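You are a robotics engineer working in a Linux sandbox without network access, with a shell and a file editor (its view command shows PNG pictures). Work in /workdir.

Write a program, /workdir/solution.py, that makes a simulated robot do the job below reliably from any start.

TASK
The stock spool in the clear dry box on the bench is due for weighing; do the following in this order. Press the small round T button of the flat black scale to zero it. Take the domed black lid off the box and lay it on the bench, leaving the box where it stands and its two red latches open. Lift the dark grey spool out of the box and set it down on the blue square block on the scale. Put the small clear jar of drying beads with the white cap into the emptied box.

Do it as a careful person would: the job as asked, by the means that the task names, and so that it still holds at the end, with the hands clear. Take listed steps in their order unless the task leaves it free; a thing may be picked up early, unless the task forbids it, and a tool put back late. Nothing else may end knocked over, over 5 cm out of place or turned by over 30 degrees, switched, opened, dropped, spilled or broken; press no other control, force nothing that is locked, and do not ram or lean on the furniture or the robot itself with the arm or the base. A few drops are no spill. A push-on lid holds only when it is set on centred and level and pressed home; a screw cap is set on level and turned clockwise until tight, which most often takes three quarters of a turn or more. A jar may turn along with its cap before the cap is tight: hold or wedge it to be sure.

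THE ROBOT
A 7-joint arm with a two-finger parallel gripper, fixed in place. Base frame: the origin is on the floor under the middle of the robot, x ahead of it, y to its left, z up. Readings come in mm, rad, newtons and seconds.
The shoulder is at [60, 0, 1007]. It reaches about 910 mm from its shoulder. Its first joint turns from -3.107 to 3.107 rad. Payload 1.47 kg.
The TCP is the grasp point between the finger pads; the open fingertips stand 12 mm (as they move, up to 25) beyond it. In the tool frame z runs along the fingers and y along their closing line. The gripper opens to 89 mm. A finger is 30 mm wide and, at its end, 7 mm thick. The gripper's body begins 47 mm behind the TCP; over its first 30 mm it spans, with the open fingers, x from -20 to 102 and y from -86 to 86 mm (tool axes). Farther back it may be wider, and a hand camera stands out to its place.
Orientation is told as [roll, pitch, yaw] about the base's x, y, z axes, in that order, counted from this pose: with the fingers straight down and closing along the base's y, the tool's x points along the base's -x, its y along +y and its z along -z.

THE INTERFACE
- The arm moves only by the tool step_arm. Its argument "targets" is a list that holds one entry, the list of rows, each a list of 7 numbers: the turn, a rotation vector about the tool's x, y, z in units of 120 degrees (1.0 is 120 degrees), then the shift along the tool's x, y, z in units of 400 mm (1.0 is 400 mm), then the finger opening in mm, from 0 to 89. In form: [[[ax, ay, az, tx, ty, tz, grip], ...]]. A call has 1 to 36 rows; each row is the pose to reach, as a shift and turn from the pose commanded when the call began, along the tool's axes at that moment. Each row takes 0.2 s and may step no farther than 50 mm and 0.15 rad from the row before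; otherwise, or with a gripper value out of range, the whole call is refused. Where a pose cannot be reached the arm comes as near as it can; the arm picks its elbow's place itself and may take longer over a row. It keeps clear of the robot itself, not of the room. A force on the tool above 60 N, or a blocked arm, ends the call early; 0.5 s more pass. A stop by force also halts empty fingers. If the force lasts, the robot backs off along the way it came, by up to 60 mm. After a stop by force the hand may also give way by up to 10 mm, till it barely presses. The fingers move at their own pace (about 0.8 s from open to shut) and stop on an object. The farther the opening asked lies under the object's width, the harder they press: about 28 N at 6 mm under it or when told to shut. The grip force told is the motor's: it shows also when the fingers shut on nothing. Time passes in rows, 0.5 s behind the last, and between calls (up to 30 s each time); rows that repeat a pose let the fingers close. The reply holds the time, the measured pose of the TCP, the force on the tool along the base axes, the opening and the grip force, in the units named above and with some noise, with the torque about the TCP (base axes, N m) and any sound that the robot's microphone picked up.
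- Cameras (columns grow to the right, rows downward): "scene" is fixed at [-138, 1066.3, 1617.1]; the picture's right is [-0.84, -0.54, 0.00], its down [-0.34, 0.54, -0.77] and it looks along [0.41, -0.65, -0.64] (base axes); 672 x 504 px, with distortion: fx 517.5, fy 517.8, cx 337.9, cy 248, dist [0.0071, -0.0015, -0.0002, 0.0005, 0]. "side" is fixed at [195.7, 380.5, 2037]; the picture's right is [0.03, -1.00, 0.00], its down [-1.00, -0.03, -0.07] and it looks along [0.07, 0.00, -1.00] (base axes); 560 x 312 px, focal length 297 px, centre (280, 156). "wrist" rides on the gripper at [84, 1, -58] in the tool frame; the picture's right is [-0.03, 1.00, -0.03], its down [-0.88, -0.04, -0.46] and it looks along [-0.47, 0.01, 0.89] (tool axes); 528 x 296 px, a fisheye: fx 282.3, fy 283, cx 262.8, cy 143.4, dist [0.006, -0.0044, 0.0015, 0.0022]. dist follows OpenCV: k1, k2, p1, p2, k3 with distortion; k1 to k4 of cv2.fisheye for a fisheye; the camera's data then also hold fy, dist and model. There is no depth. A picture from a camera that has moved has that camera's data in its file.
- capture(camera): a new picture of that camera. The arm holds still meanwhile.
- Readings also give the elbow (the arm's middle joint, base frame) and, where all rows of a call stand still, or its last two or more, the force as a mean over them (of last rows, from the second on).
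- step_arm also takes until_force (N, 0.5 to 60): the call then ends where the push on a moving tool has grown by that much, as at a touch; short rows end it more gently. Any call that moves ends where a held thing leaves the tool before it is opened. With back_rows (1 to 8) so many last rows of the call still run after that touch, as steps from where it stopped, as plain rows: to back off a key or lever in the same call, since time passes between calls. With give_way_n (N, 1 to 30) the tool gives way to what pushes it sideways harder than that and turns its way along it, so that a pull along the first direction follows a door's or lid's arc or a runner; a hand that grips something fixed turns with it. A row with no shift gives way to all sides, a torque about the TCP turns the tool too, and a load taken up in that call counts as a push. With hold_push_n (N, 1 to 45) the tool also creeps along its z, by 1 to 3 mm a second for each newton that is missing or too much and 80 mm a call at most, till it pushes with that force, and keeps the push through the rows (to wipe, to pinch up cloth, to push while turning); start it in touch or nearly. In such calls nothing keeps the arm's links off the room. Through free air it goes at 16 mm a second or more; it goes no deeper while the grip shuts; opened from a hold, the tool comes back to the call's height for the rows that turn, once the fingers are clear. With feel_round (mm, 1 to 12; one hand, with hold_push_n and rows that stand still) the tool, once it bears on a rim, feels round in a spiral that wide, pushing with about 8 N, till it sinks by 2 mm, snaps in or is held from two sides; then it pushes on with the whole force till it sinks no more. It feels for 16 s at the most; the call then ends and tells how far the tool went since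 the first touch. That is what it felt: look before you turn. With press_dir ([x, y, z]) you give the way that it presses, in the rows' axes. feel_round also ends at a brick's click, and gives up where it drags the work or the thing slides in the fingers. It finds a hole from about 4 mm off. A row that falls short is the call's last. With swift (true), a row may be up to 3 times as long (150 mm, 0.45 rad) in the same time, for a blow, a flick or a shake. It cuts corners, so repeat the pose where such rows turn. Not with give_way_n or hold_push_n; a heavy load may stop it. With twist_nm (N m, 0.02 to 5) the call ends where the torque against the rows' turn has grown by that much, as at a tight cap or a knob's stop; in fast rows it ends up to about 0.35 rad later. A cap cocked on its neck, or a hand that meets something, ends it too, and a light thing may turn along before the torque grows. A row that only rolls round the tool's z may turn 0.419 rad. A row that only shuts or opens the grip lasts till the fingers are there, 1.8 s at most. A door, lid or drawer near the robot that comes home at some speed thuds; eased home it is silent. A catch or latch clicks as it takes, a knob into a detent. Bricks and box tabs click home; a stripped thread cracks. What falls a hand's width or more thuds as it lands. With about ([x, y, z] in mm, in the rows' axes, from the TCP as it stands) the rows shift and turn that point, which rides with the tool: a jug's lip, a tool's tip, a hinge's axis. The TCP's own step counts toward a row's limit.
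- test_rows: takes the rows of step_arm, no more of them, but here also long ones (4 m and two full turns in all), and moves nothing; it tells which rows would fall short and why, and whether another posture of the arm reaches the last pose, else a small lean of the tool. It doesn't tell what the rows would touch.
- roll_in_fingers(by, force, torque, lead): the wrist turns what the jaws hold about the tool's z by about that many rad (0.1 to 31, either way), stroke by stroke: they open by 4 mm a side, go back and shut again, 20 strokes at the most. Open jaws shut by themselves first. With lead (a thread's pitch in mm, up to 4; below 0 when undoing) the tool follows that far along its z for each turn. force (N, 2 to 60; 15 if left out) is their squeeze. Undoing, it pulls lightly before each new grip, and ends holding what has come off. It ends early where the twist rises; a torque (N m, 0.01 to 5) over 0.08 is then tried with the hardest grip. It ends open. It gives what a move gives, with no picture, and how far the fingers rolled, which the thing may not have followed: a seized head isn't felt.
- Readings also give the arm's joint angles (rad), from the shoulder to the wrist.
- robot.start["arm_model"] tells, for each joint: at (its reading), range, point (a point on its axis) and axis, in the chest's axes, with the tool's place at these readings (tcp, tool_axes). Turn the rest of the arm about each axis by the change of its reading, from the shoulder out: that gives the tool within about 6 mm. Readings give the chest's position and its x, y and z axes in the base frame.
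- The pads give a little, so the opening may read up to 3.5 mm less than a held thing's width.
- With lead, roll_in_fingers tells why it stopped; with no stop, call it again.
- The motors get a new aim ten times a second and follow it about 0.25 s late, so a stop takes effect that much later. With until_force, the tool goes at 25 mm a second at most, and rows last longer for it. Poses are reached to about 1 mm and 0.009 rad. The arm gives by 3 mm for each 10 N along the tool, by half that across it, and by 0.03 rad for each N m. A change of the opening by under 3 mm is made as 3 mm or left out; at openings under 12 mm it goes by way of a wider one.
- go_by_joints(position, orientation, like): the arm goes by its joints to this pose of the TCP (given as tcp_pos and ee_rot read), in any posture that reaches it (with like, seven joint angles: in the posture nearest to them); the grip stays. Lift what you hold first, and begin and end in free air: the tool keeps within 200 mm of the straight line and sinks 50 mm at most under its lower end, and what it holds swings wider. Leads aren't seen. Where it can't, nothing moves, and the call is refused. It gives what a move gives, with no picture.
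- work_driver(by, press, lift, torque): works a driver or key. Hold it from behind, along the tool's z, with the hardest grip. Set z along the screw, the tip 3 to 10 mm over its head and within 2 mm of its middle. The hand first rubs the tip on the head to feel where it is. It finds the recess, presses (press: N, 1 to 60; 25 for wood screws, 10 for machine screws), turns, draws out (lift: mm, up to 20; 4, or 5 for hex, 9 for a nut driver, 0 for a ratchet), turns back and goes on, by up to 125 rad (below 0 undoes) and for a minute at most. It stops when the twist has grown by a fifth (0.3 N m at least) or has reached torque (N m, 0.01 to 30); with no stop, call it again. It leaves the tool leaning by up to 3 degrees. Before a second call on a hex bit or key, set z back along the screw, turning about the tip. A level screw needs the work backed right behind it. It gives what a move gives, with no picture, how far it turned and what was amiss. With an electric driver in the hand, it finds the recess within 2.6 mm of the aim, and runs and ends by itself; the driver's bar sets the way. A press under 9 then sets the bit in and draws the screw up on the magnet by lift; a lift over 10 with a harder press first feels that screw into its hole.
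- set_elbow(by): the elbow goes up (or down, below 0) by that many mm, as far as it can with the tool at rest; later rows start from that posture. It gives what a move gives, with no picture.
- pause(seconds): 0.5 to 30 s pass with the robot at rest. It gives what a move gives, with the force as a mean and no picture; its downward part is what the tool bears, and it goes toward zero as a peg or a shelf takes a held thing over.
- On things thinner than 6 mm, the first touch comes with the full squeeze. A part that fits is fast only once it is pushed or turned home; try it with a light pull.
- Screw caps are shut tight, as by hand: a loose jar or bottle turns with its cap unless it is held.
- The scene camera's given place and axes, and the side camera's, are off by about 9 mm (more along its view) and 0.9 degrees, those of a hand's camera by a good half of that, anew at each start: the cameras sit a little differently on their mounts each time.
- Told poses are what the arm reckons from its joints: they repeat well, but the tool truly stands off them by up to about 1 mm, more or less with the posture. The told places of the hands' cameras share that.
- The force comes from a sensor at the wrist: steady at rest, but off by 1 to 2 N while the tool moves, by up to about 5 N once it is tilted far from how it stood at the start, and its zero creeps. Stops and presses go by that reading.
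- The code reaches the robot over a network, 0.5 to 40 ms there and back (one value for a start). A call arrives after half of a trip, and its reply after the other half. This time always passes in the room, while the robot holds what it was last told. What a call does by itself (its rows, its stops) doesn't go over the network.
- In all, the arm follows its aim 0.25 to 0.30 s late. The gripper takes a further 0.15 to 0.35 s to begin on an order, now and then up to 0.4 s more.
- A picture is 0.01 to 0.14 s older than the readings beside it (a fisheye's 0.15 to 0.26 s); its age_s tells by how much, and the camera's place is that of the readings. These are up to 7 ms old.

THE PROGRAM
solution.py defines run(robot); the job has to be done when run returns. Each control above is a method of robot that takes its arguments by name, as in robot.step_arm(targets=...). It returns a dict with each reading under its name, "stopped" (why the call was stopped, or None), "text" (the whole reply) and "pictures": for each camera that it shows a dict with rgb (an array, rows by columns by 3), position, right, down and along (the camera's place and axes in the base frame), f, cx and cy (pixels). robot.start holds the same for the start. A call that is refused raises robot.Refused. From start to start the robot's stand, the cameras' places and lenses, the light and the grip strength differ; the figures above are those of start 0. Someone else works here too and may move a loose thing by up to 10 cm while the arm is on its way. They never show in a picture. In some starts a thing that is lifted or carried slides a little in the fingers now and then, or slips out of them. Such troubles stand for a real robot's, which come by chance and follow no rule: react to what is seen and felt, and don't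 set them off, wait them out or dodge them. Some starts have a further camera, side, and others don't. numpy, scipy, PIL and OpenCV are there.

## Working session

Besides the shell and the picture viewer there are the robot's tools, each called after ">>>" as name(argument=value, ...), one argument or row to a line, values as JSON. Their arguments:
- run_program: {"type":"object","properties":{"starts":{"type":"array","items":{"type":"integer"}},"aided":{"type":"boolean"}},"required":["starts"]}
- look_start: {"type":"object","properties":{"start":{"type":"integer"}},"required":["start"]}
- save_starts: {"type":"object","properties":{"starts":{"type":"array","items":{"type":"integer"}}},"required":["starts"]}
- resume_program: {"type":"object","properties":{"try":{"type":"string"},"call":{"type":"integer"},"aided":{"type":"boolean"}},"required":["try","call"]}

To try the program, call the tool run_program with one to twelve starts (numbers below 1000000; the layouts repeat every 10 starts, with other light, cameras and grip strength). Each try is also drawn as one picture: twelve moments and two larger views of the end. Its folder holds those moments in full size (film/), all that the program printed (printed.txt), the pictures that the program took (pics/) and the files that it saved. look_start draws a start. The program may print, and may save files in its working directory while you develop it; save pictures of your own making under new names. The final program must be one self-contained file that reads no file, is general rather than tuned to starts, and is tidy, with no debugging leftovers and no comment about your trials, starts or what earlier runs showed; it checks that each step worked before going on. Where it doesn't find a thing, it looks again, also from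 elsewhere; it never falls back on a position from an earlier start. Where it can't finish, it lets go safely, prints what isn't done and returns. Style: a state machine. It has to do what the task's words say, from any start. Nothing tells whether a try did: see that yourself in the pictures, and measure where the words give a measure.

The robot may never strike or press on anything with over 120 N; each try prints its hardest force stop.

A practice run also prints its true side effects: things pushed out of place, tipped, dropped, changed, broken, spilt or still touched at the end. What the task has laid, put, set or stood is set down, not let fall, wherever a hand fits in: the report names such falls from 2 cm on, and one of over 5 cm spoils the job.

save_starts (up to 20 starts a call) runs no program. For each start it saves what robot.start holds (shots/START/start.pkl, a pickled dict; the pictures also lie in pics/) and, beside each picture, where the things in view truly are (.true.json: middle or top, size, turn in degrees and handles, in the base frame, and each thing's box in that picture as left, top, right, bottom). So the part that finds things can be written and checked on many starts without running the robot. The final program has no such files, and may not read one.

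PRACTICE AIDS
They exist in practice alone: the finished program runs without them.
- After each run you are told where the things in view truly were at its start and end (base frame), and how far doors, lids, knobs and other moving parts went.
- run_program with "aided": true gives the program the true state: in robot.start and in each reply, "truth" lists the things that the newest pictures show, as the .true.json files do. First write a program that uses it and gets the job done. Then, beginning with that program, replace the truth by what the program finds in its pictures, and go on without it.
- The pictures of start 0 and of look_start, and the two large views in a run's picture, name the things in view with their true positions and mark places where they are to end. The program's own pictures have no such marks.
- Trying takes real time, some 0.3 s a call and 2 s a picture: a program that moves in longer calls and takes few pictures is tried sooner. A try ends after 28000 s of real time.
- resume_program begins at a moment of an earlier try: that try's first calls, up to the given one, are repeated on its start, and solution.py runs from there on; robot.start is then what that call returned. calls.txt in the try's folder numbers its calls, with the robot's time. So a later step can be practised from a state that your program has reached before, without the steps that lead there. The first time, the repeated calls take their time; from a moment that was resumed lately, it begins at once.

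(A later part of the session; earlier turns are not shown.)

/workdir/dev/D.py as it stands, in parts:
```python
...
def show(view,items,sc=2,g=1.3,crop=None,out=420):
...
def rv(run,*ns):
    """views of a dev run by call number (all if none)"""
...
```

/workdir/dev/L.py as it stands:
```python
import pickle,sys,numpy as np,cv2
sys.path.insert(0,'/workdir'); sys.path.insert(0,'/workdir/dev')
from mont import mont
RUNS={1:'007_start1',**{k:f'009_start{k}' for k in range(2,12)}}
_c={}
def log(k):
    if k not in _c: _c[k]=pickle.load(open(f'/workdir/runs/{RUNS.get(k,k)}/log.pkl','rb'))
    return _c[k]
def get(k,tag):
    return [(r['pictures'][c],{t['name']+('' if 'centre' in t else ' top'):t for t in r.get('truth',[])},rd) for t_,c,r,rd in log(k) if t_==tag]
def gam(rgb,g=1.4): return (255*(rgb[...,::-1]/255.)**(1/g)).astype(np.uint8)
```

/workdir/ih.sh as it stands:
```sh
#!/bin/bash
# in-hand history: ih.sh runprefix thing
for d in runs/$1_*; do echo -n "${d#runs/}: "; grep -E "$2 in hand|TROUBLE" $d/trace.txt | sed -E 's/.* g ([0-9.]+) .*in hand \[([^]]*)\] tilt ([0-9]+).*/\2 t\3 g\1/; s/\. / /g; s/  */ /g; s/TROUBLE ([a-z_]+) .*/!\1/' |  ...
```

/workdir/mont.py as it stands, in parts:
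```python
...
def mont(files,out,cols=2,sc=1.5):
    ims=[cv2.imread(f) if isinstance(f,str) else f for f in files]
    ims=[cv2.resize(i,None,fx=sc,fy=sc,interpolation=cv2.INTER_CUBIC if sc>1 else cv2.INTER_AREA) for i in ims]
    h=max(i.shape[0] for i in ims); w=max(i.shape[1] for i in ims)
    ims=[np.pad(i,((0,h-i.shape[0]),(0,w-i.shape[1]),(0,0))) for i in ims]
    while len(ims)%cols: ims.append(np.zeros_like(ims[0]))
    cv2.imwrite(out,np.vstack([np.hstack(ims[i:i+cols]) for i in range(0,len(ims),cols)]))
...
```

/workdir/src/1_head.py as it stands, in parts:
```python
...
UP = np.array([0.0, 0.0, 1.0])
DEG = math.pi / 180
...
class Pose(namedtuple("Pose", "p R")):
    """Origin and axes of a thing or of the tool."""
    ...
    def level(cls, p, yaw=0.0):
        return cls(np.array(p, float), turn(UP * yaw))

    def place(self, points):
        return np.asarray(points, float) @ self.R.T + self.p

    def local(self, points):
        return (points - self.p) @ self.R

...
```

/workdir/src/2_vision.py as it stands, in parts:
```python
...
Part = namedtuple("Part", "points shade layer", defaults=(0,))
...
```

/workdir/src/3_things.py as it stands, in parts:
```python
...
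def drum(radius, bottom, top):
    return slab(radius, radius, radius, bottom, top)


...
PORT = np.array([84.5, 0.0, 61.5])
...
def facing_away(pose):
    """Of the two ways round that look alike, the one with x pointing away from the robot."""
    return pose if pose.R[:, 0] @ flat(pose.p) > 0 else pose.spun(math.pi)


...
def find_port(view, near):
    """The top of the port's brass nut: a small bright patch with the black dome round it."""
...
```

>>> run_program(
  starts=[128,126,130,131,132,133],
  aided=true,
)

```text
start 128: the program ran to its end; ended at 243 s after 154 calls; force stops 0; side effects: none; picture: runs/048_start128/film.png
truly, at the start (base frame, mm): kitchen scale tare button middle [546.0, 225.0, 879.0], slid to -0.0 (shut 0.0, open 2.0); rear dry box middle [208.0, 640.0, 946.0], turned -39.0 degrees; filament spool middle [208.0, 640.0, 967.0], turned 51.0 degrees; weighing riser top [563.0, 347.0, 907.0], turned -94.0 degrees; desiccant jar middle [-17.0, 761.0, 923.0], turned -39.0 degrees; rear dry box top [208.0, 640.0, 869.0], turned -39.0 degrees; rear dry box lid middle [208.0, 640.0, 1062.0], turned -39.0 degrees; rear dry box left latch middle [147.0, 691.0, 1039.0], turned to 60.0 degrees (shut 0.0, open 60.0); rear dry box right latch middle [269.0, 590.0, 1039.0], turned to 60.0 degrees (shut 0.0, open 60.0); jar lid middle [-17.0, 761.0, 983.0], turned -39.0 degrees
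truly, at the end (base frame, mm): kitchen scale tare button middle [546.0, 225.0, 879.0], slid to -0.0 (shut 0.0, open 2.0); rear dry box middle [208.0, 640.0, 946.0], turned -39.0 degrees; filament spool middle [561.0, 341.0, 1007.0], turned 51.0 degrees; weighing riser top [564.0, 347.0, 907.0], turned -93.0 degrees; desiccant jar middle [203.0, 636.0, 930.0], turned 6.0 degrees; rear dry box top [208.0, 640.0, 869.0], turned -39.0 degrees; rear dry box right latch middle [270.0, 590.0, 1039.0], turned to 60.0 degrees (shut 0.0, open 60.0); rear dry box left latch middle [147.0, 691.0, 1039.0], turned to 60.0 degrees (shut 0.0, open 60.0); jar lid middle [198.0, 632.0, 990.0], turned 6.0 degrees; rear dry box lid middle [379.0, 486.0, 888.0], turned -39.0 degrees; printed clip middle [407.0, 697.0, 867.0], turned 169.0 degrees; sanding block middle [348.0, 803.0, 874.0], turned 25.0 degrees; nail brush middle [266.0, 913.0, 876.0], turned -125.0 degrees
truly, parts that move: kitchen scale tare button slides from 0 (shut) to 2 (open) mm: -0 at the start, -0 to -0 on the way, -0 at the end; rear dry box left latch turns from 0 (shut) to 60 (open) degrees: 60 at the start, 60 to 60 on the way, 60 at the end; rear dry box right latch turns from 0 (shut) to 60 (open) degrees: 60 at the start, 60 to 60 on the way, 60 at the end; tool drawer slides from 0 (shut) to 380 (open) mm: 43.9 at the start, 43.9 to 43.9 on the way, 43.9 at the end; dryer heat dial turns from -50 (shut) to 50 (open) degrees: -50 at the start, -50 to -50 on the way, -50 at the end
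smooth

start 126: the program ran to its end; ended at 231 s after 141 calls; force stops 0; side effects: none; picture: runs/048_start126/film.png
truly, at the start (base frame, mm): kitchen scale tare button middle [640.0, 185.0, 874.0], slid to -0.0 (shut 0.0, open 2.0); rear dry box middle [318.0, 613.0, 942.0], turned -42.0 degrees; filament spool middle [318.0, 613.0, 963.0], turned 49.0 degrees; weighing riser top [683.0, 307.0, 903.0], turned 90.0 degrees; desiccant jar middle [98.0, 742.0, 919.0], turned -42.0 degrees; rear dry box right latch middle [377.0, 560.0, 1035.0], turned to 60.0 degrees (shut 0.0, open 60.0); rear dry box lid middle [318.0, 613.0, 1058.0], turned -42.0 degrees
truly, at the end (base frame, mm): kitchen scale tare button middle [640.0, 185.0, 874.0], slid to -0.0 (shut 0.0, open 2.0); rear dry box middle [318.0, 613.0, 942.0], turned -42.0 degrees; filament spool middle [679.0, 302.0, 1003.0], turned 49.0 degrees; weighing riser top [683.0, 307.0, 903.0], turned 90.0 degrees; desiccant jar middle [318.0, 614.0, 930.0], turned 10.0 degrees; rear dry box right latch middle [378.0, 560.0, 1035.0], turned to 60.0 degrees (shut 0.0, open 60.0); rear dry box left latch middle [259.0, 666.0, 1035.0], turned to 60.0 degrees (shut 0.0, open 60.0); jar lid middle [319.0, 615.0, 990.0], turned 10.0 degrees; rear dry box lid middle [483.0, 450.0, 884.0], turned -42.0 degrees; sanding block middle [466.0, 749.0, 870.0], turned 20.0 degrees; printed clip middle [515.0, 665.0, 863.0], turned -17.0 degrees; nail brush middle [411.0, 822.0, 872.0], turned -137.0 degrees
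truly, parts that move: kitchen scale tare button slides from 0 (shut) to 2 (open) mm: -0 at the start, -0 to 0.9 on the way, -0 at the end; rear dry box right latch turns from 0 (shut) to 60 (open) degrees: 60 at the start, 60 to 60 on the way, 60 at the end; rear dry box left latch turns from 0 (shut) to 60 (open) degrees: 60 at the start, 60 to 60 on the way, 60 at the end; tool drawer slides from 0 (shut) to 380 (open) mm: 0 at the start, 0 to 0 on the way, 0 at the end; spares drawer slides from 0 (shut) to 380 (open) mm: 0 at the start, 0 to 0 on the way, 0 at the end; dryer heat dial turns from -50 (shut) to 50 (open) degrees: -50 at the start, -50 to -50 on the way, -50 at the end
smooth

start 130: the program ran to its end; ended at 249 s after 161 calls; force stops 0; side effects: none; picture: runs/048_start130/film.png
truly, at the start (base frame, mm): kitchen scale tare button middle [568.0, 154.0, 872.0], slid to -0.0 (shut 0.0, open 2.0); rear dry box middle [242.0, 579.0, 940.0], turned -41.0 degrees; filament spool middle [242.0, 579.0, 961.0], turned 49.0 degrees; weighing riser top [599.0, 291.0, 901.0], turned -63.0 degrees; desiccant jar middle [20.0, 705.0, 917.0], turned -41.0 degrees; rear dry box top [242.0, 579.0, 863.0], turned -41.0 degrees; rear dry box left latch middle [182.0, 631.0, 1033.0], turned to 60.0 degrees (shut 0.0, open 60.0); rear dry box lid middle [242.0, 579.0, 1056.0], turned -41.0 degrees; jar lid middle [20.0, 705.0, 977.0], turned -41.0 degrees; rear dry box right latch middle [302.0, 527.0, 1033.0], turned to 60.0 degrees (shut 0.0, open 60.0)
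truly, at the end (base frame, mm): kitchen scale tare button middle [568.0, 154.0, 872.0], slid to -0.0 (shut 0.0, open 2.0); rear dry box middle [243.0, 578.0, 940.0], turned -41.0 degrees; filament spool middle [605.0, 295.0, 1001.0], turned -131.0 degrees; weighing riser top [599.0, 291.0, 901.0], turned -63.0 degrees; desiccant jar middle [238.0, 574.0, 924.0], turned 5.0 degrees; rear dry box right latch middle [303.0, 526.0, 1033.0], turned to 60.0 degrees (shut 0.0, open 60.0); rear dry box left latch middle [183.0, 631.0, 1033.0], turned to 60.0 degrees (shut 0.0, open 60.0); jar lid middle [233.0, 569.0, 984.0], turned 5.0 degrees; rear dry box lid middle [400.0, 412.0, 882.0], turned -41.0 degrees; sanding block middle [405.0, 722.0, 868.0], turned -22.0 degrees; printed clip middle [490.0, 616.0, 861.0], turned 153.0 degrees; nail brush middle [305.0, 824.0, 870.0], turned -105.0 degrees; sponge middle [163.0, 857.0, 869.0]
truly, parts that move: kitchen scale tare button slides from 0 (shut) to 2 (open) mm: -0 at the start, -0 to 1 on the way, -0 at the end; rear dry box left latch turns from 0 (shut) to 60 (open) degrees: 60 at the start, 60 to 60 on the way, 60 at the end; rear dry box right latch turns from 0 (shut) to 60 (open) degrees: 60 at the start, 60 to 60 on the way, 60 at the end; tool drawer slides from 0 (shut) to 380 (open) mm: 36.1 at the start, 36.1 to 36.1 on the way, 36.1 at the end; spares drawer slides from 0 (shut) to 380 (open) mm: 0 at the start, 0 to 0 on the way, 0 at the end; dryer heat dial turns from -50 (shut) to 50 (open) degrees: -50 at the start, -50 to -50 on the way, -50 at the end
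TROUBLE lay_lid Slipped('it slipped out of the fingers')

start 131: the program ran to its end; ended at 297 s after 182 calls; force stops 0; side effects: drybox3 lid was dropped, not set down; picture: runs/048_start131/film.png
truly, at the start (base frame, mm): kitchen scale tare button middle [545.0, 60.0, 867.0], slid to -0.0 (shut 0.0, open 2.0); rear dry box middle [304.0, 538.0, 935.0], turned -52.0 degrees; filament spool middle [304.0, 538.0, 956.0], turned 39.0 degrees; weighing riser top [604.0, 148.0, 896.0], turned -42.0 degrees; desiccant jar middle [110.0, 703.0, 912.0], turned -52.0 degrees; rear dry box top [304.0, 538.0, 858.0], turned -52.0 degrees; rear dry box left latch middle [255.0, 600.0, 1028.0], turned to 60.0 degrees (shut 0.0, open 60.0); rear dry box lid middle [304.0, 538.0, 1051.0], turned -52.0 degrees; jar lid middle [110.0, 703.0, 972.0], turned -52.0 degrees
truly, at the end (base frame, mm): kitchen scale tare button middle [545.0, 60.0, 867.0], slid to -0.0 (shut 0.0, open 2.0); rear dry box middle [305.0, 537.0, 935.0], turned -52.0 degrees; filament spool middle [596.0, 141.0, 996.0], turned 38.0 degrees; weighing riser top [604.0, 148.0, 896.0], turned -42.0 degrees; desiccant jar middle [305.0, 538.0, 923.0], turned -10.0 degrees; rear dry box top [305.0, 537.0, 858.0], turned -52.0 degrees; rear dry box left latch middle [257.0, 600.0, 1028.0], turned to 60.0 degrees (shut 0.0, open 60.0); rear dry box right latch middle [354.0, 474.0, 1028.0], turned to 60.0 degrees (shut 0.0, open 60.0); jar lid middle [306.0, 538.0, 983.0], turned -10.0 degrees; rear dry box lid middle [436.0, 337.0, 877.0], turned 142.0 degrees; printed clip middle [515.0, 530.0, 856.0], turned 107.0 degrees; sanding block middle [521.0, 642.0, 863.0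], turned -12.0 degrees; sponge middle [313.0, 817.0, 864.0]; nail brush middle [441.0, 767.0, 865.0], turned -75.0 degrees
truly, parts that move: kitchen scale tare button slides from 0 (shut) to 2 (open) mm: -0 at the start, -0 to 1.8 on the way, -0 at the end; rear dry box left latch turns from 0 (shut) to 60 (open) degrees: 60 at the start, 60 to 60 on the way, 60 at the end; rear dry box right latch turns from 0 (shut) to 60 (open) degrees: 60 at the start, 60 to 60 on the way, 60 at the end; tool drawer slides from 0 (shut) to 380 (open) mm: 27.5 at the start, 27.5 to 27.5 on the way, 27.5 at the end; dryer heat dial turns from -50 (shut) to 50 (open) degrees: -50 at the start, -50 to -50 on the way, -50 at the end; dryer start key slides from 0 (shut) to 2 (open) mm: -0 at the start, -0 to -0 on the way, -0 at the end
TROUBLE grip_lid Slipped('it slipped out of the fingers') | TROUBLE lay_lid Slipped('it slipped out of the fingers')

start 132: the program ran to its end; ended at 221 s after 139 calls; force stops 0; side effects: none; picture: runs/048_start132/film.png
truly, at the start (base frame, mm): kitchen scale tare button middle [589.0, 100.0, 874.0], slid to -0.0 (shut 0.0, open 2.0); rear dry box middle [319.0, 562.0, 942.0], turned -48.0 degrees; filament spool middle [319.0, 562.0, 962.0], turned 42.0 degrees; weighing riser top [643.0, 222.0, 902.0], turned 15.0 degrees; desiccant jar middle [115.0, 716.0, 919.0], turned -48.0 degrees; rear dry box right latch middle [372.0, 503.0, 1035.0], turned to 60.0 degrees (shut 0.0, open 60.0); rear dry box lid middle [319.0, 562.0, 1058.0], turned -48.0 degrees; rear dry box left latch middle [266.0, 622.0, 1035.0], turned to 60.0 degrees (shut 0.0, open 60.0)
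truly, at the end (base frame, mm): kitchen scale tare button middle [589.0, 100.0, 874.0], slid to -0.0 (shut 0.0, open 2.0); rear dry box middle [319.0, 562.0, 942.0], turned -48.0 degrees; filament spool middle [649.0, 224.0, 1003.0], turned -139.0 degrees; weighing riser top [643.0, 222.0, 902.0], turned 15.0 degrees; desiccant jar middle [314.0, 559.0, 926.0], turned -3.0 degrees; rear dry box left latch middle [267.0, 622.0, 1035.0], turned to 60.0 degrees (shut 0.0, open 60.0); rear dry box right latch middle [372.0, 503.0, 1035.0], turned to 60.0 degrees (shut 0.0, open 60.0); jar lid middle [308.0, 555.0, 985.0], turned -3.0 degrees; rear dry box lid middle [464.0, 383.0, 883.0], turned -48.0 degrees; nail brush middle [359.0, 770.0, 872.0], turned -43.0 degrees; printed clip middle [521.0, 606.0, 863.0], turned 163.0 degrees; sanding block middle [494.0, 685.0, 870.0], turned 2.0 degrees; sponge middle [277.0, 846.0, 871.0]
truly, parts that move: kitchen scale tare button slides from 0 (shut) to 2 (open) mm: -0 at the start, -0 to 0.6 on the way, -0 at the end; rear dry box right latch turns from 0 (shut) to 60 (open) degrees: 60 at the start, 60 to 60 on the way, 60 at the end; rear dry box left latch turns from 0 (shut) to 60 (open) degrees: 60 at the start, 60 to 60 on the way, 60 at the end; tool drawer slides from 0 (shut) to 380 (open) mm: 0 at the start, 0 to 0 on the way, 0 at the end; spares drawer slides from 0 (shut) to 380 (open) mm: 0 at the start, 0 to 0 on the way, 0 at the end; dryer heat dial turns from -50 (shut) to 50 (open) degrees: -50 at the start, -50 to -50 on the way, -50 at the end
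smooth

start 133: the program ran to its end; ended at 221 s after 140 calls; force stops 0; side effects: none; picture: runs/048_start133/film.png
truly, at the start (base frame, mm): kitchen scale tare button middle [598.0, 102.0, 866.0], slid to -0.0 (shut 0.0, open 2.0); rear dry box middle [303.0, 549.0, 934.0], turned -45.0 degrees; filament spool middle [303.0, 549.0, 954.0], turned 45.0 degrees; weighing riser top [642.0, 231.0, 894.0], turned 98.0 degrees; desiccant jar middle [92.0, 691.0, 911.0], turned -45.0 degrees; rear dry box top [303.0, 549.0, 857.0], turned -45.0 degrees; rear dry box lid middle [303.0, 549.0, 1050.0], turned -45.0 degrees; rear dry box right latch middle [359.0, 493.0, 1026.0], turned to 60.0 degrees (shut 0.0, open 60.0); rear dry box left latch middle [248.0, 606.0, 1026.0], turned to 60.0 degrees (shut 0.0, open 60.0)
truly, at the end (base frame, mm): kitchen scale tare button middle [598.0, 102.0, 866.0], slid to -0.0 (shut 0.0, open 2.0); rear dry box middle [304.0, 549.0, 934.0], turned -45.0 degrees; filament spool middle [638.0, 226.0, 995.0], turned 45.0 degrees; weighing riser top [643.0, 231.0, 894.0], turned 98.0 degrees; desiccant jar middle [304.0, 549.0, 922.0], turned 2.0 degrees; rear dry box right latch middle [360.0, 492.0, 1026.0], turned to 60.0 degrees (shut 0.0, open 60.0); rear dry box left latch middle [248.0, 605.0, 1026.0], turned to 60.0 degrees (shut 0.0, open 60.0); jar lid middle [304.0, 549.0, 982.0], turned 2.0 degrees; rear dry box lid middle [458.0, 379.0, 875.0], turned -45.0 degrees; printed clip middle [512.0, 547.0, 855.0], turned -18.0 degrees; sanding block middle [512.0, 653.0, 862.0], turned -29.0 degrees; nail brush middle [420.0, 794.0, 864.0], turned -114.0 degrees; sponge middle [247.0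, 824.0, 863.0]
truly, parts that move: kitchen scale tare button slides from 0 (shut) to 2 (open) mm: -0 at the start, -0 to 0.3 on the way, -0 at the end; rear dry box right latch turns from 0 (shut) to 60 (open) degrees: 60 at the start, 60 to 60 on the way, 60 at the end; rear dry box left latch turns from 0 (shut) to 60 (open) degrees: 60 at the start, 60 to 60 on the way, 60 at the end; tool drawer slides from 0 (shut) to 380 (open) mm: 0 at the start, 0 to 0 on the way, 0 at the end; spares drawer slides from 0 (shut) to 380 (open) mm: 65.1 at the start, 65.1 to 65.1 on the way, 65.1 at the end; dryer heat dial turns from -50 (shut) to 50 (open) degrees: -50 at the start, -50 to -50 on the way, -50 at the end
smooth
```

```bash
cd /workdir && for s in 131 130; do echo == $s; grep -v ' look$' runs/048_start$s/trace.txt | sed 's/the force on the tool changed b\?y\? *//; s/  */ /g' | cut -c1-230 | awk '/STATE grip_lid/{c++} /STATE find_spool/{c=0} c>=1' | head -75; done
```

```text
== 131
STATE grip_lid
 54 80.7 [ 316 545 1136] st 464 F [0.2, -0.7, -0.1] g 23.8 
 55 81.6 [ 317 546 1136] st 463 F [0.7, -0.5, 0.0] g 23.8 
 57 84.2 [ 374 591 1108] st 502 F [0.4, -1.1, 0.5] g 23.8 
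 58 87.6 [ 373 591 1068] st 485 F [0.8, -0.9, 1.3] g 23.8 u3 
 59 89.3 [ 373 591 1068] st 486 F [-0.1, 1.9, 0.6] g 13.0 
 60 91.5 [ 373 590 1079] st 489 F [0.5, -0.6, -1.7] g 12.2 pop [lid in hand [-75. -1. -49.] tilt 2] <latch moved [2. 0. 0.] tilt 0.0>
 61 92.8 [ 373 591 1114] st 506 F [0.1, -1.1, 0.4] g 0.0 row 4: the held thing left the tool; th [lid in hand [-103. 1. -18.] tilt 0]
TROUBLE grip_lid Slipped('it slipped out of the fingers')
STATE find_lid
 62 93.7 [ 373 591 1134] st 515 F [0.3, -0.8, 0.2] g 0.0 
 63 97.0 [ 409 374 1266] st 630 F [0.5, -0.2, -0.7] g 88.9 
 64 98.0 [ 408 375 1266] st 630 F [0.8, -0.4, -0.3] g 88.9 
 66 101.4 [ 239 519 1301] st 609 F [0.3, -0.5, 0.1] g 88.9 
 67 102.3 [ 239 518 1301] st 605 F [0.6, -0.5, 0.1] g 88.9 
STATE grip_lid
 69 105.2 [ 318 548 1138] st 466 F [0.1, -1.1, -0.1] g 24.1 
 70 106.2 [ 321 546 1139] st 466 F [0.3, -0.4, 0.3] g 24.1 
 72 108.8 [ 375 592 1110] st 504 F [0.2, -0.4, 0.7] g 24.1 
 73 112.2 [ 376 592 1070] st 487 F [0.2, -0.6, 0.2] g 24.1 u3 
 74 114.1 [ 376 592 1070] st 488 F [0.4, -0.3, 0.4] g 13.0 
 75 116.5 [ 377 592 1081] st 492 F [0.4, -0.9, -1.7] g 13.0 [lid in hand [-78. -1. -48.] tilt 1]
 76 117.8 [ 376 592 1115] st 508 F [0.5, -0.6, -1.4] g 13.0 [lid in hand [-78. -1. -48.] tilt 0]
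STATE lay_lid
 77 119.6 [ 376 592 1135] st 517 F [-0.2, -0.7, -1.5] g 13.0 [lid in hand [-78. -1. -48.] tilt 0]
 78 122.0 [ 477 439 1136] st 445 F [0.6, -1.4, 0.3] g 0.0 row 10: the held thing left the tool; t thud [lid in hand [-115. -8. 236.] tilt 169]
TROUBLE lay_lid Slipped('it slipped out of the fingers')
STATE find_lid
 79 124.9 [ 486 214 1266] st 613 F [1.1, -0.4, -0.8] g 88.9 
 80 125.8 [ 488 214 1265] st 615 F [1.0, -0.3, -0.6] g 88.9 
 82 128.6 [ 343 365 1301] st 542 F [0.0, 0.0, -0.8] g 88.9 
 83 129.6 [ 342 366 1302] st 544 F [0.2, -0.8, 0.1] g 88.9 
 85 132.7 [ 263 413 1282] st 489 F [0.4, -1.0, -0.6] g 88.9 
 86 133.7 [ 263 413 1281] st 491 F [0.5, -0.9, -0.6] g 88.9 
 88 135.1 [ 369 341 1282] st 491 F [0.4, -0.5, 0.1] g 88.9 
 89 136.0 [ 368 340 1281] st 490 F [0.3, -0.2, -0.1] g 88.9 
 91 137.7 [ 451 243 1283] st 491 F [-0.1, -0.4, 0.0] g 88.9 
 92 138.7 [ 451 243 1281] st 489 F [0.0, -0.4, 0.0] g 88.9 
 94 152.2 [ 578 307 1140] st 628 F [1.1, -0.6, -0.7] g 88.9 <lid moved [-1. 1. -2.] tilt 170.0>
 95 153.2 [ 578 309 1140] st 626 F [0.7, -0.7, -0.7] g 88.9 
 97 155.9 [ 490 477 1176] st 566 F [0.7, -0.5, -0.1] g 88.9 
 98 156.9 [ 490 478 1176] st 566 F [0.5, -0.6, 0.1] g 88.9 
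STATE grip_upset_lid
 100 160.3 [574 454 982] st 581 F [0.5, -0.1, 0.0] g 41.0 
 101 162.1 [574 453 979] st 582 F [0.1, 0.0, 0.3] g 41.0 
 102 163.3 [578 459 956] st 581 F [0.5, -0.1, 0.0] g 41.0 
 103 166.2 [582 468 922] st 581 F [0.1, -0.2, 0.1] g 41.0 u3 
 104 168.2 [582 468 923] st 580 F [-0.5, 0.6, 0.7] g 16.9 <lid moved [ 2. -1. 1.] tilt 171.0>
 105 169.7 [582 468 934] st 584 F [0.3, -0.2, -1.6] g 16.9 [lid in hand [ -5. -47. 36.] tilt 171]
STATE lay_lid
 106 171.4 [582 468 953] st 588 F [-0.4, -0.7, -1.8] g 16.9 [lid in hand [-11. -47. 43.] tilt 161]
 107 174.2 [465 301 953] st 363 F [0.3, 0.0, -1.5] g 17.3 [lid in hand [-13. -47. 47.] tilt 170]
 108 174.9 [464 302 954] st 360 F [0.2, -0.2, -1.7] g 17.3 [lid in hand [-13. -48. 47.] tilt 171]
 109 177.6 [464 301 934] st 352 F [0.3, -0.5, -1.6] g 16.9 u3 row 11: [lid in hand [-11. -48. 47.] tilt 174]
 110 179.3 [464 301 934] st 353 F [0.4, -0.4, -0.2] g 29.5 <lid moved [ 1. -3. -10.] tilt 179.0>
 111 180.7 [464 302 964] st 364 F [0.6, -0.4, -0.4] g 29.5 
 112 181.9 [ 465 302 1024] st 392 F [0.8, -0.8, 0.1] g 29.5 
 113 183.4 [ 465 302 1134] st 460 F [0.3, -0.4, -0.4] g 29.5 
STATE find_lid
 114 186.1 [ 495 165 1141] st 538 F [1.1, -0.2, -0.3] g 88.9 
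 115 187.1 [ 495 163 1140] st 536 F [1.0, -0.4, -0.9] g 88.9 
 117 189.7 [ 386 296 1283] st 480 F [0.0, -0.1, 0.0] g 88.9 
 118 190.6 [ 384 297 1283] st 481 F [0.4, -0.4, 0.2] g 88.9 
 119 191.5 [ 384 297 1283] st 481 F [0.1, -0.8, 0.1] g 88.9 
 120 192.7 [ 372 310 1176] st 423 F [0.5, -1.1, 0.1] g 88.9 
 121 193.6 [ 373 310 1175] st 423 F [0.2, -0.1, -0.1] g 88.9 
== 130
STATE grip_lid
 54 76.0 [ 250 589 1142] st 475 F [-0.3, -0.2, 0.1] g 24.3 
 55 76.9 [ 252 590 1142] st 475 F [-0.3, -0.3, 0.2] g 24.3 
 57 79.5 [ 299 643 1114] st 515 F [-0.2, 0.0, 0.5] g 24.3 
 58 82.8 [ 299 643 1074] st 501 F [0.8, 0.4, 2.1] g 24.3 u3 
 59 84.7 [ 297 643 1074] st 500 F [-2.3, 0.0, 2.8] g 12.9 
 60 87.0 [ 298 644 1085] st 506 F [-0.7, -0.5, -1.6] g 12.9 pop [lid in hand [-71. -0. -50.] tilt 0]
 61 88.3 [ 298 644 1120] st 519 F [-0.7, 0.0, -1.3] g 12.9 [lid in hand [-72. -0. -50.] tilt 0]
STATE lay_lid
 62 90.1 [ 297 644 1142] st 529 F [-0.3, -0.4, -1.2] g 12.9 [lid in hand [-72. -0. -50.] tilt 0]
 63 93.0 [ 464 484 1139] st 467 F [-0.7, -0.2, -1.5] g 12.9 [lid in hand [-72. 1. -50.] tilt 0]
 64 94.5 [ 464 485 1028] st 420 F [-0.2, 0.3, -0.8] g 0.0 row 6: the held thing left the tool; th thud [lid in hand [-173. -1. 29.] tilt 0]
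TROUBLE lay_lid Slipped('it slipped out of the fingers')
STATE find_lid
 65 95.6 [ 464 485 1088] st 443 F [-0.2, -0.2, 0.2] g 0.0 
 66 96.5 [ 464 484 1138] st 467 F [-0.4, -0.1, -0.1] g 0.0 
 67 99.8 [ 536 287 1184] st 618 F [0.0, -0.1, 0.0] g 88.9 
 68 101.5 [ 537 286 1184] st 618 F [-0.1, -0.7, 0.6] g 88.9 
 70 104.2 [ 388 354 1218] st 462 F [-0.3, -0.4, 0.2] g 88.9 
 71 105.2 [ 388 354 1218] st 462 F [0.0, -0.6, 0.1] g 88.9 
STATE grip_lid
 73 108.6 [408 420 968] st 323 F [0.2, 0.1, 0.1] g 24.3 
 74 109.5 [410 422 970] st 325 F [0.1, 0.2, 0.3] g 23.9 
 76 112.1 [457 476 941] st 390 F [-0.2, 0.1, 0.4] g 23.9 
 77 115.4 [455 476 901] st 386 F [-0.5, -0.2, 0.5] g 23.9 u3 
 78 117.2 [455 476 901] st 386 F [-0.7, 0.3, 0.6] g 12.9 
 79 119.3 [456 476 913] st 386 F [-0.6, -0.1, -1.3] g 12.9 [lid in hand [-72. 1. -49.] tilt 0]
 80 120.6 [456 476 947] st 391 F [0.3, 0.2, -1.3] g 12.9 [lid in hand [-72. 1. -49.] tilt 0]
STATE lay_lid
 81 121.9 [456 476 946] st 391 F [-0.1, 0.2, -1.5] g 12.9 [lid in hand [-71. 1. -50.] tilt 0]
 82 122.6 [455 476 948] st 389 F [-0.5, 0.0, -1.4] g 12.9 [lid in hand [-72. 1. -49.] tilt 0]
 83 123.3 [456 475 943] st 389 F [-0.1, -0.3, -1.0] g 12.9 [lid in hand [-72. 1. -50.] tilt 0]
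 84 127.9 [456 477 901] st 387 F [0.0, -0.3, -0.8] g 12.9 u3 row 20: [lid in hand [-71. 1. -50.] tilt 0]
 85 129.8 [456 476 901] st 386 F [-0.5, 0.0, 0.1] g 25.5 
 86 131.1 [455 476 931] st 387 F [-0.5, -0.6, 0.5] g 25.5 
 87 132.2 [455 476 991] st 397 F [-0.6, -0.4, 0.3] g 25.5 
 88 133.9 [ 455 476 1138] st 455 F [-0.4, -0.3, 0.6] g 25.5 
STATE find_lid
 89 135.8 [ 339 340 1281] st 478 F [0.1, -0.4, 0.7] g 88.9 
 90 136.7 [ 340 340 1282] st 481 F [0.1, 0.0, 0.2] g 88.9 
 91 140.9 [ 339 339 1282] st 482 F [-0.3, -0.2, 0.8] g 88.9 
 92 143.6 [ 529 280 1140] st 592 F [-0.1, -0.3, 0.9] g 88.9 
 93 144.5 [ 527 280 1140] st 589 F [-0.1, 0.1, 0.6] g 88.9 
 95 147.2 [ 340 340 1282] st 481 F [-0.7, 0.2, 0.5] g 88.9 
 96 148.2 [ 340 340 1282] st 480 F [-0.6, 0.1, 0.4] g 88.9 
 97 149.0 [ 340 340 1282] st 480 F [0.0, 0.2, 0.5] g 88.9 
 98 150.2 [ 377 347 1174] st 420 F [0.0, 0.0, -0.4] g 88.9 
 99 151.2 [ 378 348 1174] st 423 F [-0.5, 0.0, 0.4] g 88.9 
```

View /workdir/runs/048_start131/film.png

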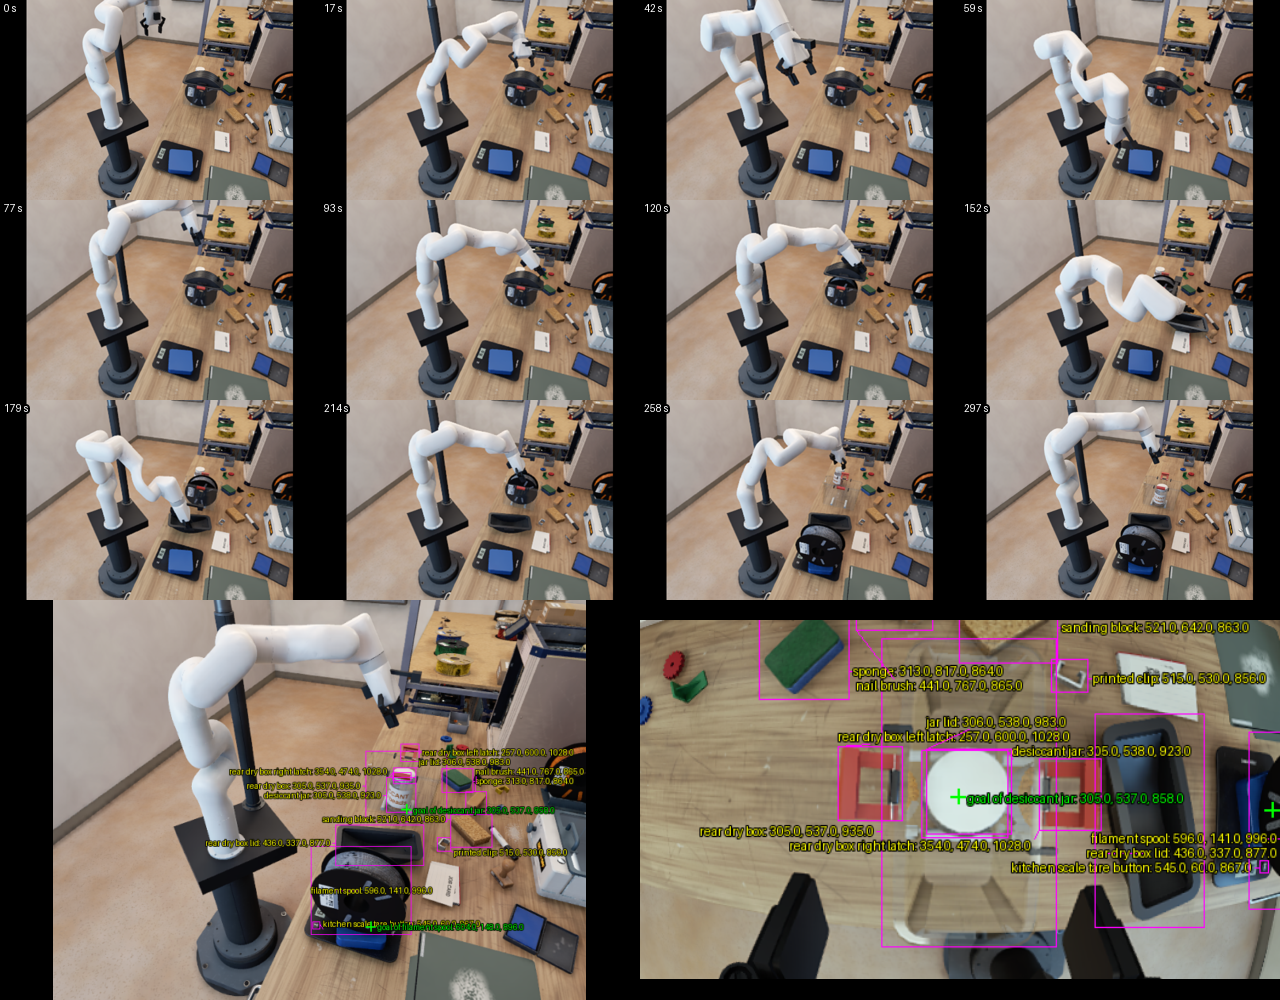

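```bash
cd /workdir && ls runs/048_start131; grep -rl "dropped" runs/*/*.txt 2>/dev/null | head; sed -n 55,64p runs/048_start131/calls.txt | cut -c1-300; sed -n 76,80p runs/048_start131/calls.txt | cut -c1-300;  sed -n 107,112p runs/048_start131/calls.txt | cut -c1-300; sed -n '/^def find_port/,/^def reads_zero/p' src/3_things.py; for r in 035 036 038 047 048; do ./ih.sh $r lid 2>/dev/null| cut -c1-330; done
```

```text
cal.pkl
calls.txt
film
film.png
log.pkl
pics
printed.txt
solution.py
trace.txt
55 81.6 s step_arm
56 81.6 s capture
57 84.2 s step_arm
58 87.6 s step_arm
59 89.3 s step_arm
60 91.5 s step_arm
61 92.8 s step_arm
62 93.7 s step_arm
63 97.0 s step_arm
64 98.0 s step_arm
76 117.8 s step_arm
77 119.6 s step_arm
78 122.0 s step_arm
79 124.9 s step_arm
80 125.8 s step_arm
107 174.2 s step_arm
108 174.9 s step_arm
109 177.6 s step_arm
110 179.3 s step_arm
111 180.7 s step_arm
112 181.9 s step_arm
def find_port(view, near):
    """The top of the port's brass nut: a small bright patch with the black dome round it."""
    shade, best, contrast = view.shade("brass"), None, 12
    for patch in patches(view, "brass", range(25, 170, 12), near[2], (7, 19), (6, 15)):
        if norm(patch.p - near) < 20:
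            inner, outer = (sample(shade, view.project(patch.p + drum(r, 0, 0))) for r in (2, 10))
            if inner.mean() - 1.5 * np.percentile(outer, 70) > contrast:
                best, contrast = patch.p, inner.mean() - 1.5 * np.percentile(outer, 70)
    if best is None:
        return None
    return fit([Part(drum(5, -3, 0), "brass")], Pose.level(best), [view], search=4).pose.p


def reads_zero(view, scale):
035_start50: -72 -0 -50 t0 g12.8|-72 -0 -50 t0 g12.8|-72 0 -50 t0 g12.8|-72 0 -50 t0 g12.8|-205 -4 78 t0 g0.0|!lay_lid|-73 1 -51 t0 g12.8|-72 1 -51 t0 g12.8|-73 1 -50 t0 g12.8|-72 1 -50 t0 g12.8|-72 1 -50 t0 g12.8|-72 1 -51 t0 g12.8|
035_start51: -72 -1 -52 t0 g12.9|-73 -2 -52 t0 g12.9|-73 -1 -52 t0 g12.9|-72 -2 -52 t0 g12.9|-72 -1 -52 t0 g12.9|-71 -1 -51 t0 g12.9|
035_start52: -72 0 -52 t0 g12.8|-72 1 -52 t0 g12.8|-71 0 -51 t0 g12.8|-76 0 -48 t3 g12.4|-140 1 1 t0 g0.0|!lay_lid|-71 0 -51 t0 g12.8|-71 0 -51 t0 g12.8|-71 0 -51 t0 g12.8|-71 0 -51 t0 g12.8|-71 1 -51 t0 g12.8|-71 0 -52 t0 g12.8|
035_start53: -72 -1 -51 t0 g12.8|-72 -1 -50 t0 g12.8|-72 -1 -50 t0 g12.8|-71 -0 -50 t0 g12.8|-71 -0 -49 t0 g12.8|-72 -1 -50 t0 g12.8|
035_start54: -73 0 -52 t0 g12.8|-73 -0 -52 t0 g12.8|-73 -0 -52 t0 g12.8|-72 -0 -52 t0 g12.8|-72 0 -52 t0 g12.8|-72 -0 -52 t0 g12.8|
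035_start55: -72 -1 -52 t0 g12.8|-71 -1 -51 t0 g12.8|-72 -1 -51 t0 g12.8|-72 -1 -51 t0 g12.8|-71 -1 -51 t0 g12.8|-83 -1 -41 t0 g12.8|!set_spool|
035_start56: -72 -1 -52 t0 g12.8|-72 -1 -53 t0 g12.8|-72 -1 -52 t0 g12.8|-73 -1 -52 t0 g12.8|-72 -0 -52 t0 g12.8|-72 -0 -52 t0 g12.8|
035_start57: -72 -0 -51 t0 g12.9|-104 0 -17 t0 g0.0|!grip_lid|-71 0 -52 t0 g12.9|-71 0 -52 t0 g12.9|-72 1 -52 t0 g12.9|-72 0 -51 t0 g12.9|-72 1 -52 t0 g12.9|-72 0 -52 t0 g12.9|
035_start58: -72 -1 -52 t0 g12.8|-71 -1 -52 t0 g12.8|-72 -0 -52 t0 g12.8|-71 -1 -52 t0 g12.8|-72 -1 -51 t0 g12.8|-71 -1 -52 t0 g12.8|
035_start59: -71 1 -53 t0 g12.8|-72 0 -53 t0 g12.8|-71 1 -53 t0 g12.8|-76 1 -49 t3 g12.4|-78 0 -48 t5 g12.4|-77 0 -47 t5 g12.4|-72 1 -53 t0 g12.4|!stow_jar|!grip_lying_jar|!grip_lying_jar|!grip_lying_jar|!grip_lying_jar|!grip_lying_jar|
035_start60: -71 -0 -53 t0 g12.8|-71 -0 -53 t0 g12.8|-72 -0 -52 t0 g12.8|-72 -0 -53 t0 g12.8|-71 -1 -52 t0 g12.8|-71 -0 -52 t0 g12.8|
035_start61: -72 -0 -52 t0 g12.8|-72 -1 -52 t0 g12.8|-73 -1 -51 t0 g12.8|-72 -0 -52 t0 g12.8|-72 -1 -52 t0 g12.8|-72 -1 -52 t0 g12.8|
036_start59: 
038_start73: 
038_start75: 
038_start76: 
038_start78: 
047_start123: -74 1 -53 t0 g12.7|-73 1 -51 t0 g12.7|-74 0 -52 t0 g12.7|-74 1 -52 t0 g12.7|-74 1 -53 t0 g12.7|-74 1 -52 t0 g12.7|
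047_start124: -71 0 -52 t0 g13.0|-71 -0 -52 t0 g13.0|-75 1 -49 t3 g12.2|-76 1 -49 t3 g12.2|-75 1 -49 t3 g12.2|-75 1 -49 t3 g12.2|
047_start126: -72 3 -52 t0 g12.8|-73 3 -53 t0 g12.8|-72 3 -53 t0 g12.8|-73 3 -52 t0 g12.8|-73 3 -54 t0 g12.8|-73 3 -53 t0 g12.8|
047_start128: -73 -1 -52 t0 g12.9|-73 -0 -52 t0 g12.9|-73 -0 -52 t0 g12.9|-76 -1 -49 t3 g12.2|-75 -0 -48 t3 g12.2|-75 -1 -49 t2 g12.2|!grip_jar|!stow_jar|!stage_jar|!stage_jar|!stage_jar|!stage_jar|!stage_jar|!stage_jar|!stage_jar|!stage_jar|
048_start126: -73 2 -52 t0 g12.8|-73 2 -52 t0 g12.8|-72 3 -52 t0 g12.8|-74 2 -52 t0 g12.8|-74 3 -52 t1 g12.8|-73 2 -53 t0 g12.8|
048_start128: -72 -0 -53 t0 g12.9|-73 -0 -52 t0 g12.9|-73 0 -52 t0 g12.9|-73 -0 -52 t0 g12.9|-73 0 -52 t0 g12.9|-73 0 -52 t0 g12.9|
048_start130: -71 -0 -50 t0 g12.9|-72 -0 -50 t0 g12.9|-72 -0 -50 t0 g12.9|-72 1 -50 t0 g12.9|-173 -1 29 t0 g0.0|!lay_lid|-72 1 -49 t0 g12.9|-72 1 -49 t0 g12.9|-71 1 -50 t0 g12.9|-72 1 -49 t0 g12.9|-72 1 -50 t0 g12.9|-71 1 -50 t0 g12.9|
048_start131: -75 -1 -49 t2 g12.2|-103 1 -18 t0 g0.0|!grip_lid|-78 -1 -48 t1 g13.0|-78 -1 -48 t0 g13.0|-78 -1 -48 t0 g13.0|-115 -8 236 t169 g0.0|!lay_lid| -5 -47 36 t171 g16.9|-11 -47 43 t161 g16.9|-13 -47 47 t170 g17.3|-13 -48 47 t171 g17.3|-11 -48 47 t174 g16.9|
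048_start132: -72 -0 -50 t0 g12.7|-72 -1 -50 t0 g12.7|-72 -1 -50 t0 g12.7|-72 -1 -50 t0 g12.7|-76 -1 -46 t4 g12.5|-76 -0 -47 t3 g12.5|
048_start133: -74 1 -52 t0 g12.9|-73 0 -52 t0 g12.9|-74 0 -52 t0 g12.9|-74 0 -52 t0 g12.9|-74 0 -52 t0 g12.9|-74 0 -52 t0 g12.9|
```

```bash
cd /workdir && cat dev/D.py; cat mont.py | head -20; sed -n 1,97p src/2_vision.py
```

```text
# offline data access for the solution's vision
import sys,glob,types,pickle,os,time
sys.path.insert(0,'/workdir/dev')
from L import *
exec(''.join(open(f).read() for f in sorted(glob.glob('/workdir/src/*.py'))))
def toolpose(r): return Pose(np.array(r['tcp_pos']),Rotation.from_euler('xyz',r['ee_rot']).as_matrix()@np.diag([-1.,1,-1]))
CAL=pickle.load(open('/workdir/dev/cal.pkl','rb')) if os.path.exists('/workdir/dev/cal.pkl') else {}
def views(k,*tags):
    out=[]
    for tag in tags:
        for p,T,r in get(k,tag):
            if p.get('model')!='fisheye': continue
            v=View(p,toolpose(r),r['finger_gap'],CAL[k][0] if k in CAL else np.zeros(6)); v.T=T; v.tag=tag; out.append(v)
    return out
def truth(k,tag=None):
    T={}
    for t_,c,r,rd in log(k):
        for src in (rd,r):
            T.update({t['name']+('' if 'centre' in t else ' top'):t for t in src.get('truth',[])})
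        if t_==(tag or 'scale'): break
    return T
def show(view,items,sc=2,g=1.3,crop=None,out=420):
    im=gam(view.rgb,g).copy(); im[view.clear()==0]=im[view.clear()==0]*0.7+np.array([0,0,70])
    if crop is not None:
        P,half=crop; q=view.project(P); h=half/norm(P-view.pose.p)*view.focal[0]; sc=out/(2*h); off=out/2-sc*q; size=(out,out)
    else: off=np.array([.5*sc-.5]*2); size=(int(im.shape[1]*sc),int(im.shape[0]*sc))
    im=cv2.warpAffine(im,np.array([[sc,0,off[0]],[0,sc,off[1]]]),size,flags=cv2.INTER_CUBIC)
    for shape,pose in items:
        if pose is None: continue
        for part,w,px,n,_ in visible_outlines(view,shape,pose,()):
            for q in px*sc+off: cv2.circle(im,tuple(int(x) for x in np.round(q*16)),14,(0,255,0),-1,cv2.LINE_AA,4)
    return im
def rv(run,*ns):
    """views of a dev run by call number (all if none)"""
    e,m=pickle.load(open(f'/workdir/runs/{run}/cal.pkl','rb')); out=[]; T={}
    for tag,c,r,rd in log(run):
        for src in (rd,r): T.update({t['name']+('' if 'centre' in t else ' top'):t for t in src.get('truth') or []})
        n=int(tag.split(':')[1])
        if c=='wrist' and (not ns or n in ns or tag.split(':')[0] in ns):
            v=View(r['pictures'][c],toolpose(rd),rd['finger_gap'],e); v.T=dict(T); v.tag=tag; v.n=n; v.z=m[0,2] if m is not None else None; v.rd=rd; out.append(v)
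    return out
def label(im,t): cv2.putText(im,t,(4,14),0,0.5,(0,0,0),3); cv2.putText(im,t,(4,14),0,0.5,(255,255,255),1); return im
def sheet(run,*ns,cols=3,sc=1.0): mont([label(gam(v.rgb,1.2).copy(),v.tag) for v in rv(run,*ns)],'/workdir/v/m.png',cols,sc)
import cv2,numpy as np,sys
def mont(files,out,cols=2,sc=1.5):
    ims=[cv2.imread(f) if isinstance(f,str) else f for f in files]
    ims=[cv2.resize(i,None,fx=sc,fy=sc,interpolation=cv2.INTER_CUBIC if sc>1 else cv2.INTER_AREA) for i in ims]
    h=max(i.shape[0] for i in ims); w=max(i.shape[1] for i in ims)
    ims=[np.pad(i,((0,h-i.shape[0]),(0,w-i.shape[1]),(0,0))) for i in ims]
    while len(ims)%cols: ims.append(np.zeros_like(ims[0]))
    cv2.imwrite(out,np.vstack([np.hstack(ims[i:i+cols]) for i in range(0,len(ims),cols)]))
if __name__=='__main__':
    mont(sys.argv[3:],'v/m.png',int(sys.argv[1]),float(sys.argv[2]))

# ------------------------------------------------------------------ the hand camera

SHADES = {
    "blue": (-1.0, 0.0, 1.0),
    "red": (1.0, -1.4, 0.0),
    "green": (-0.5, 1.0, -0.5),
    "white": (-0.3, 0.0, 1.0),
    "dark": (-0.7, -0.6, 0.6),
    "display": (-0.6, 1.2, 0.0),
    "brass": (0.6, 0.6, -0.9),
    "grey": (0.3, 0.5, 0.2),
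}


class View:
    """A picture of the hand camera, with the pose it was taken from."""

    def __init__(self, picture, tool, gap, mount_error):
        u, _, v = np.linalg.svd(np.array([picture[k] for k in ("right", "down", "along")], float).T)
        self.stated = Pose(np.array(picture["position"], float), u @ v)
        self.focal = np.array([picture["f"], picture.get("fy", picture["f"])], float)
        self.centre = np.array([picture["cx"], picture["cy"]], float)
        self.lens = np.r_[np.array(picture["dist"][:4], float)[::-1], 1.0]
        self.rgb = np.ascontiguousarray(picture["rgb"], np.uint8)
        self.tool, self.gap = tool, gap
        self._shades = {}
        self.correct(mount_error)

    def correct(self, mount_error):
        self.pose = self.stated.times(Pose(mount_error[:3], turn(mount_error[3:])))
        self._clear = None

    def project(self, points):
        q = self.pose.local(points)
        r = np.hypot(q[..., 0], q[..., 1]) + 1e-9
        angle = np.arctan2(r, q[..., 2])
        bent = angle * np.polyval(self.lens, np.minimum(angle, 1.3) ** 2)
        return q[..., :2] * (bent / r)[..., None] * self.focal + self.centre

    def rays(self, pixels):
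        m = (np.asarray(pixels, float) - self.centre) / self.focal
        angle = bent = norm(m, axis=-1, keepdims=True)
        for _ in range(6):
            angle = bent / np.polyval(self.lens, angle ** 2)
        return np.concatenate([unit(m) * np.sin(angle), np.cos(angle)], -1) @ self.pose.R.T

    def on_level(self, pixels, z):
        d = self.rays(pixels)
        return self.pose.p + d * (z - self.pose.p[2]) / np.minimum(d[..., 2:], -0.02)

    def shade(self, name):
        """A picture in which things of that colour are bright, whatever the exposure."""
        if name not in self._shades:
            gain = 140 / max(float(np.percentile(self.rgb[::4, ::4, 1], 70)), 40)
            mixed = self.rgb.astype(np.float32) @ np.float32(SHADES[name]) * np.float32(gain)
            self._shades[name] = cv2.GaussianBlur(mixed, (0, 0), 0.8)
        return self._shades[name]

    def clear(self):
        """Mask of the pixels that are neither at the border nor hidden by a finger."""
        if self._clear is None:
            mask = np.zeros(self.rgb.shape[:2], np.uint8)
            mask[3:-3, 3:-3] = 1
            tip, inner = fingertip(self.gap), self.gap / 2
            sections = ((tip + 3, 13, 10), (tip - 20, 15, 17), (tip - 45, 20, 30), (-50, 24, 70))
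            for side in (-1, 1):
                finger = [(x, side * y, z) for z, half, thick in sections
                          for x in (-half, half) for y in (inner - 2, inner + thick)]
                self.paint(mask, self.tool.place(finger), 0)
            self._clear = mask
        return self._clear

    def sees(self, points):
        return sample(self.clear(), self.project(points)) > 0

    def outline(self, points, spacing=3.0):
        """Even samples round the silhouette of a convex solid, as weights on its corners."""
        d = points - self.pose.p
        q = d @ swing(UP, unit(unit(d).mean(0)))
        q = q[:, :2] / np.maximum(q[:, 2:], 1.0)
        ring = cv2.convexHull(np.float32(q * 1000), returnPoints=False).ravel()
        after = np.roll(ring, -1)
        ends = np.r_[0, np.cumsum(norm(unit(d[after]) - unit(d[ring]), axis=1) + 1e-9)]
        count = int(np.clip(ends[-1] * self.focal[0] / spacing, 16, 160))
        index = np.interp((np.arange(count) + 0.5) / count * ends[-1], ends, np.arange(len(ends)))
        edge = index.astype(int)
        weights = np.zeros((count, len(points)))
        weights[np.arange(count), ring[edge]] = 1 - (index - edge)
        weights[np.arange(count), after[edge]] += index - edge
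        return weights

    def paint(self, mask, points, value):
        border = self.project(self.outline(points) @ points)
        cv2.fillPoly(mask, [np.int32(np.round(border))], value)
```

```bash
cd /workdir && cat > /tmp/p.py <<'E'
import sys; sys.path.insert(0,'dev')
from D import *
np.set_printoptions(precision=1,suppress=True)
ims=[]
for run in ['048_start131','048_start130','048_start132']:
  for v in rv(run,'grip_lid'):
    t=v.T['rear dry box lid']; c=np.array(t['centre'],float); yaw=(t['yaw'] if 'yaw' in t else t['turn'])*DEG+math.pi/2
    lid=facing_away(Pose.level(c-UP*t['size'][2]/2,yaw)); 
    print(run,v.tag,t['centre'],t['size'],t['tilt'],'bench',round(v.z,1))
    lid=facing_away(Pose.level(c-UP*29,yaw)); port=lid.place(PORT)
    for dz in (0,3):
        s=find_port(v,port+UP*dz); print('   ',dz,lid.local(s)-PORT, s)
    ims.append(show(v,[([Part(drum(5,-3,0),'brass')],Pose.level(s))],crop=(port,30),g=1.6,out=300))
mont(ims,'v/m.png',5,0.9)
E
python3 /tmp/p.py
```

```text
048_start131 grip_lid:56 [304.0, 538.0, 1051.0] [112.0, 240.0, 57.0] 0 bench 848.9
    0 [-0.4 -1.4 -0. ] [ 371.2  588.7 1083.5]
    3 [-1.3 -1.4  3. ] [ 370.4  588.1 1086.5]
048_start131 grip_lid:71 [307.0, 539.0, 1051.0] [112.0, 240.0, 57.0] 0 bench 848.9
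    0 [-0.  -0.7 -0. ] [ 374.   590.5 1083.5]
    3 [-1.  -0.7  3. ] [ 373.3  589.8 1086.5]
048_start130 grip_lid:56 [242.0, 579.0, 1056.0] [112.0, 240.0, 57.0] 0 bench 853.0
    0 [-1.5 -0.5 -0. ] [ 296.9  641.3 1088.5]
    3 [-2.3 -0.4  3. ] [ 296.2  640.8 1091.5]
048_start130 grip_lid:75 [400.0, 412.0, 882.0] [112.0, 240.0, 57.0] 0 bench 853.0
    0 [-2.1 -0.6 -0. ] [454.5 473.8 914.5]
    3 [-2.9 -0.5  3. ] [453.9 473.2 917.5]
048_start132 grip_lid:57 [319.0, 562.0, 1058.0] [112.0, 240.0, 57.0] 0 bench 855.4
    0 [-0.9 -1.5 -0. ] [ 382.1  616.9 1090.5]
    3 [-1.8 -1.5  3. ] [ 381.4  616.3 1093.5]
```

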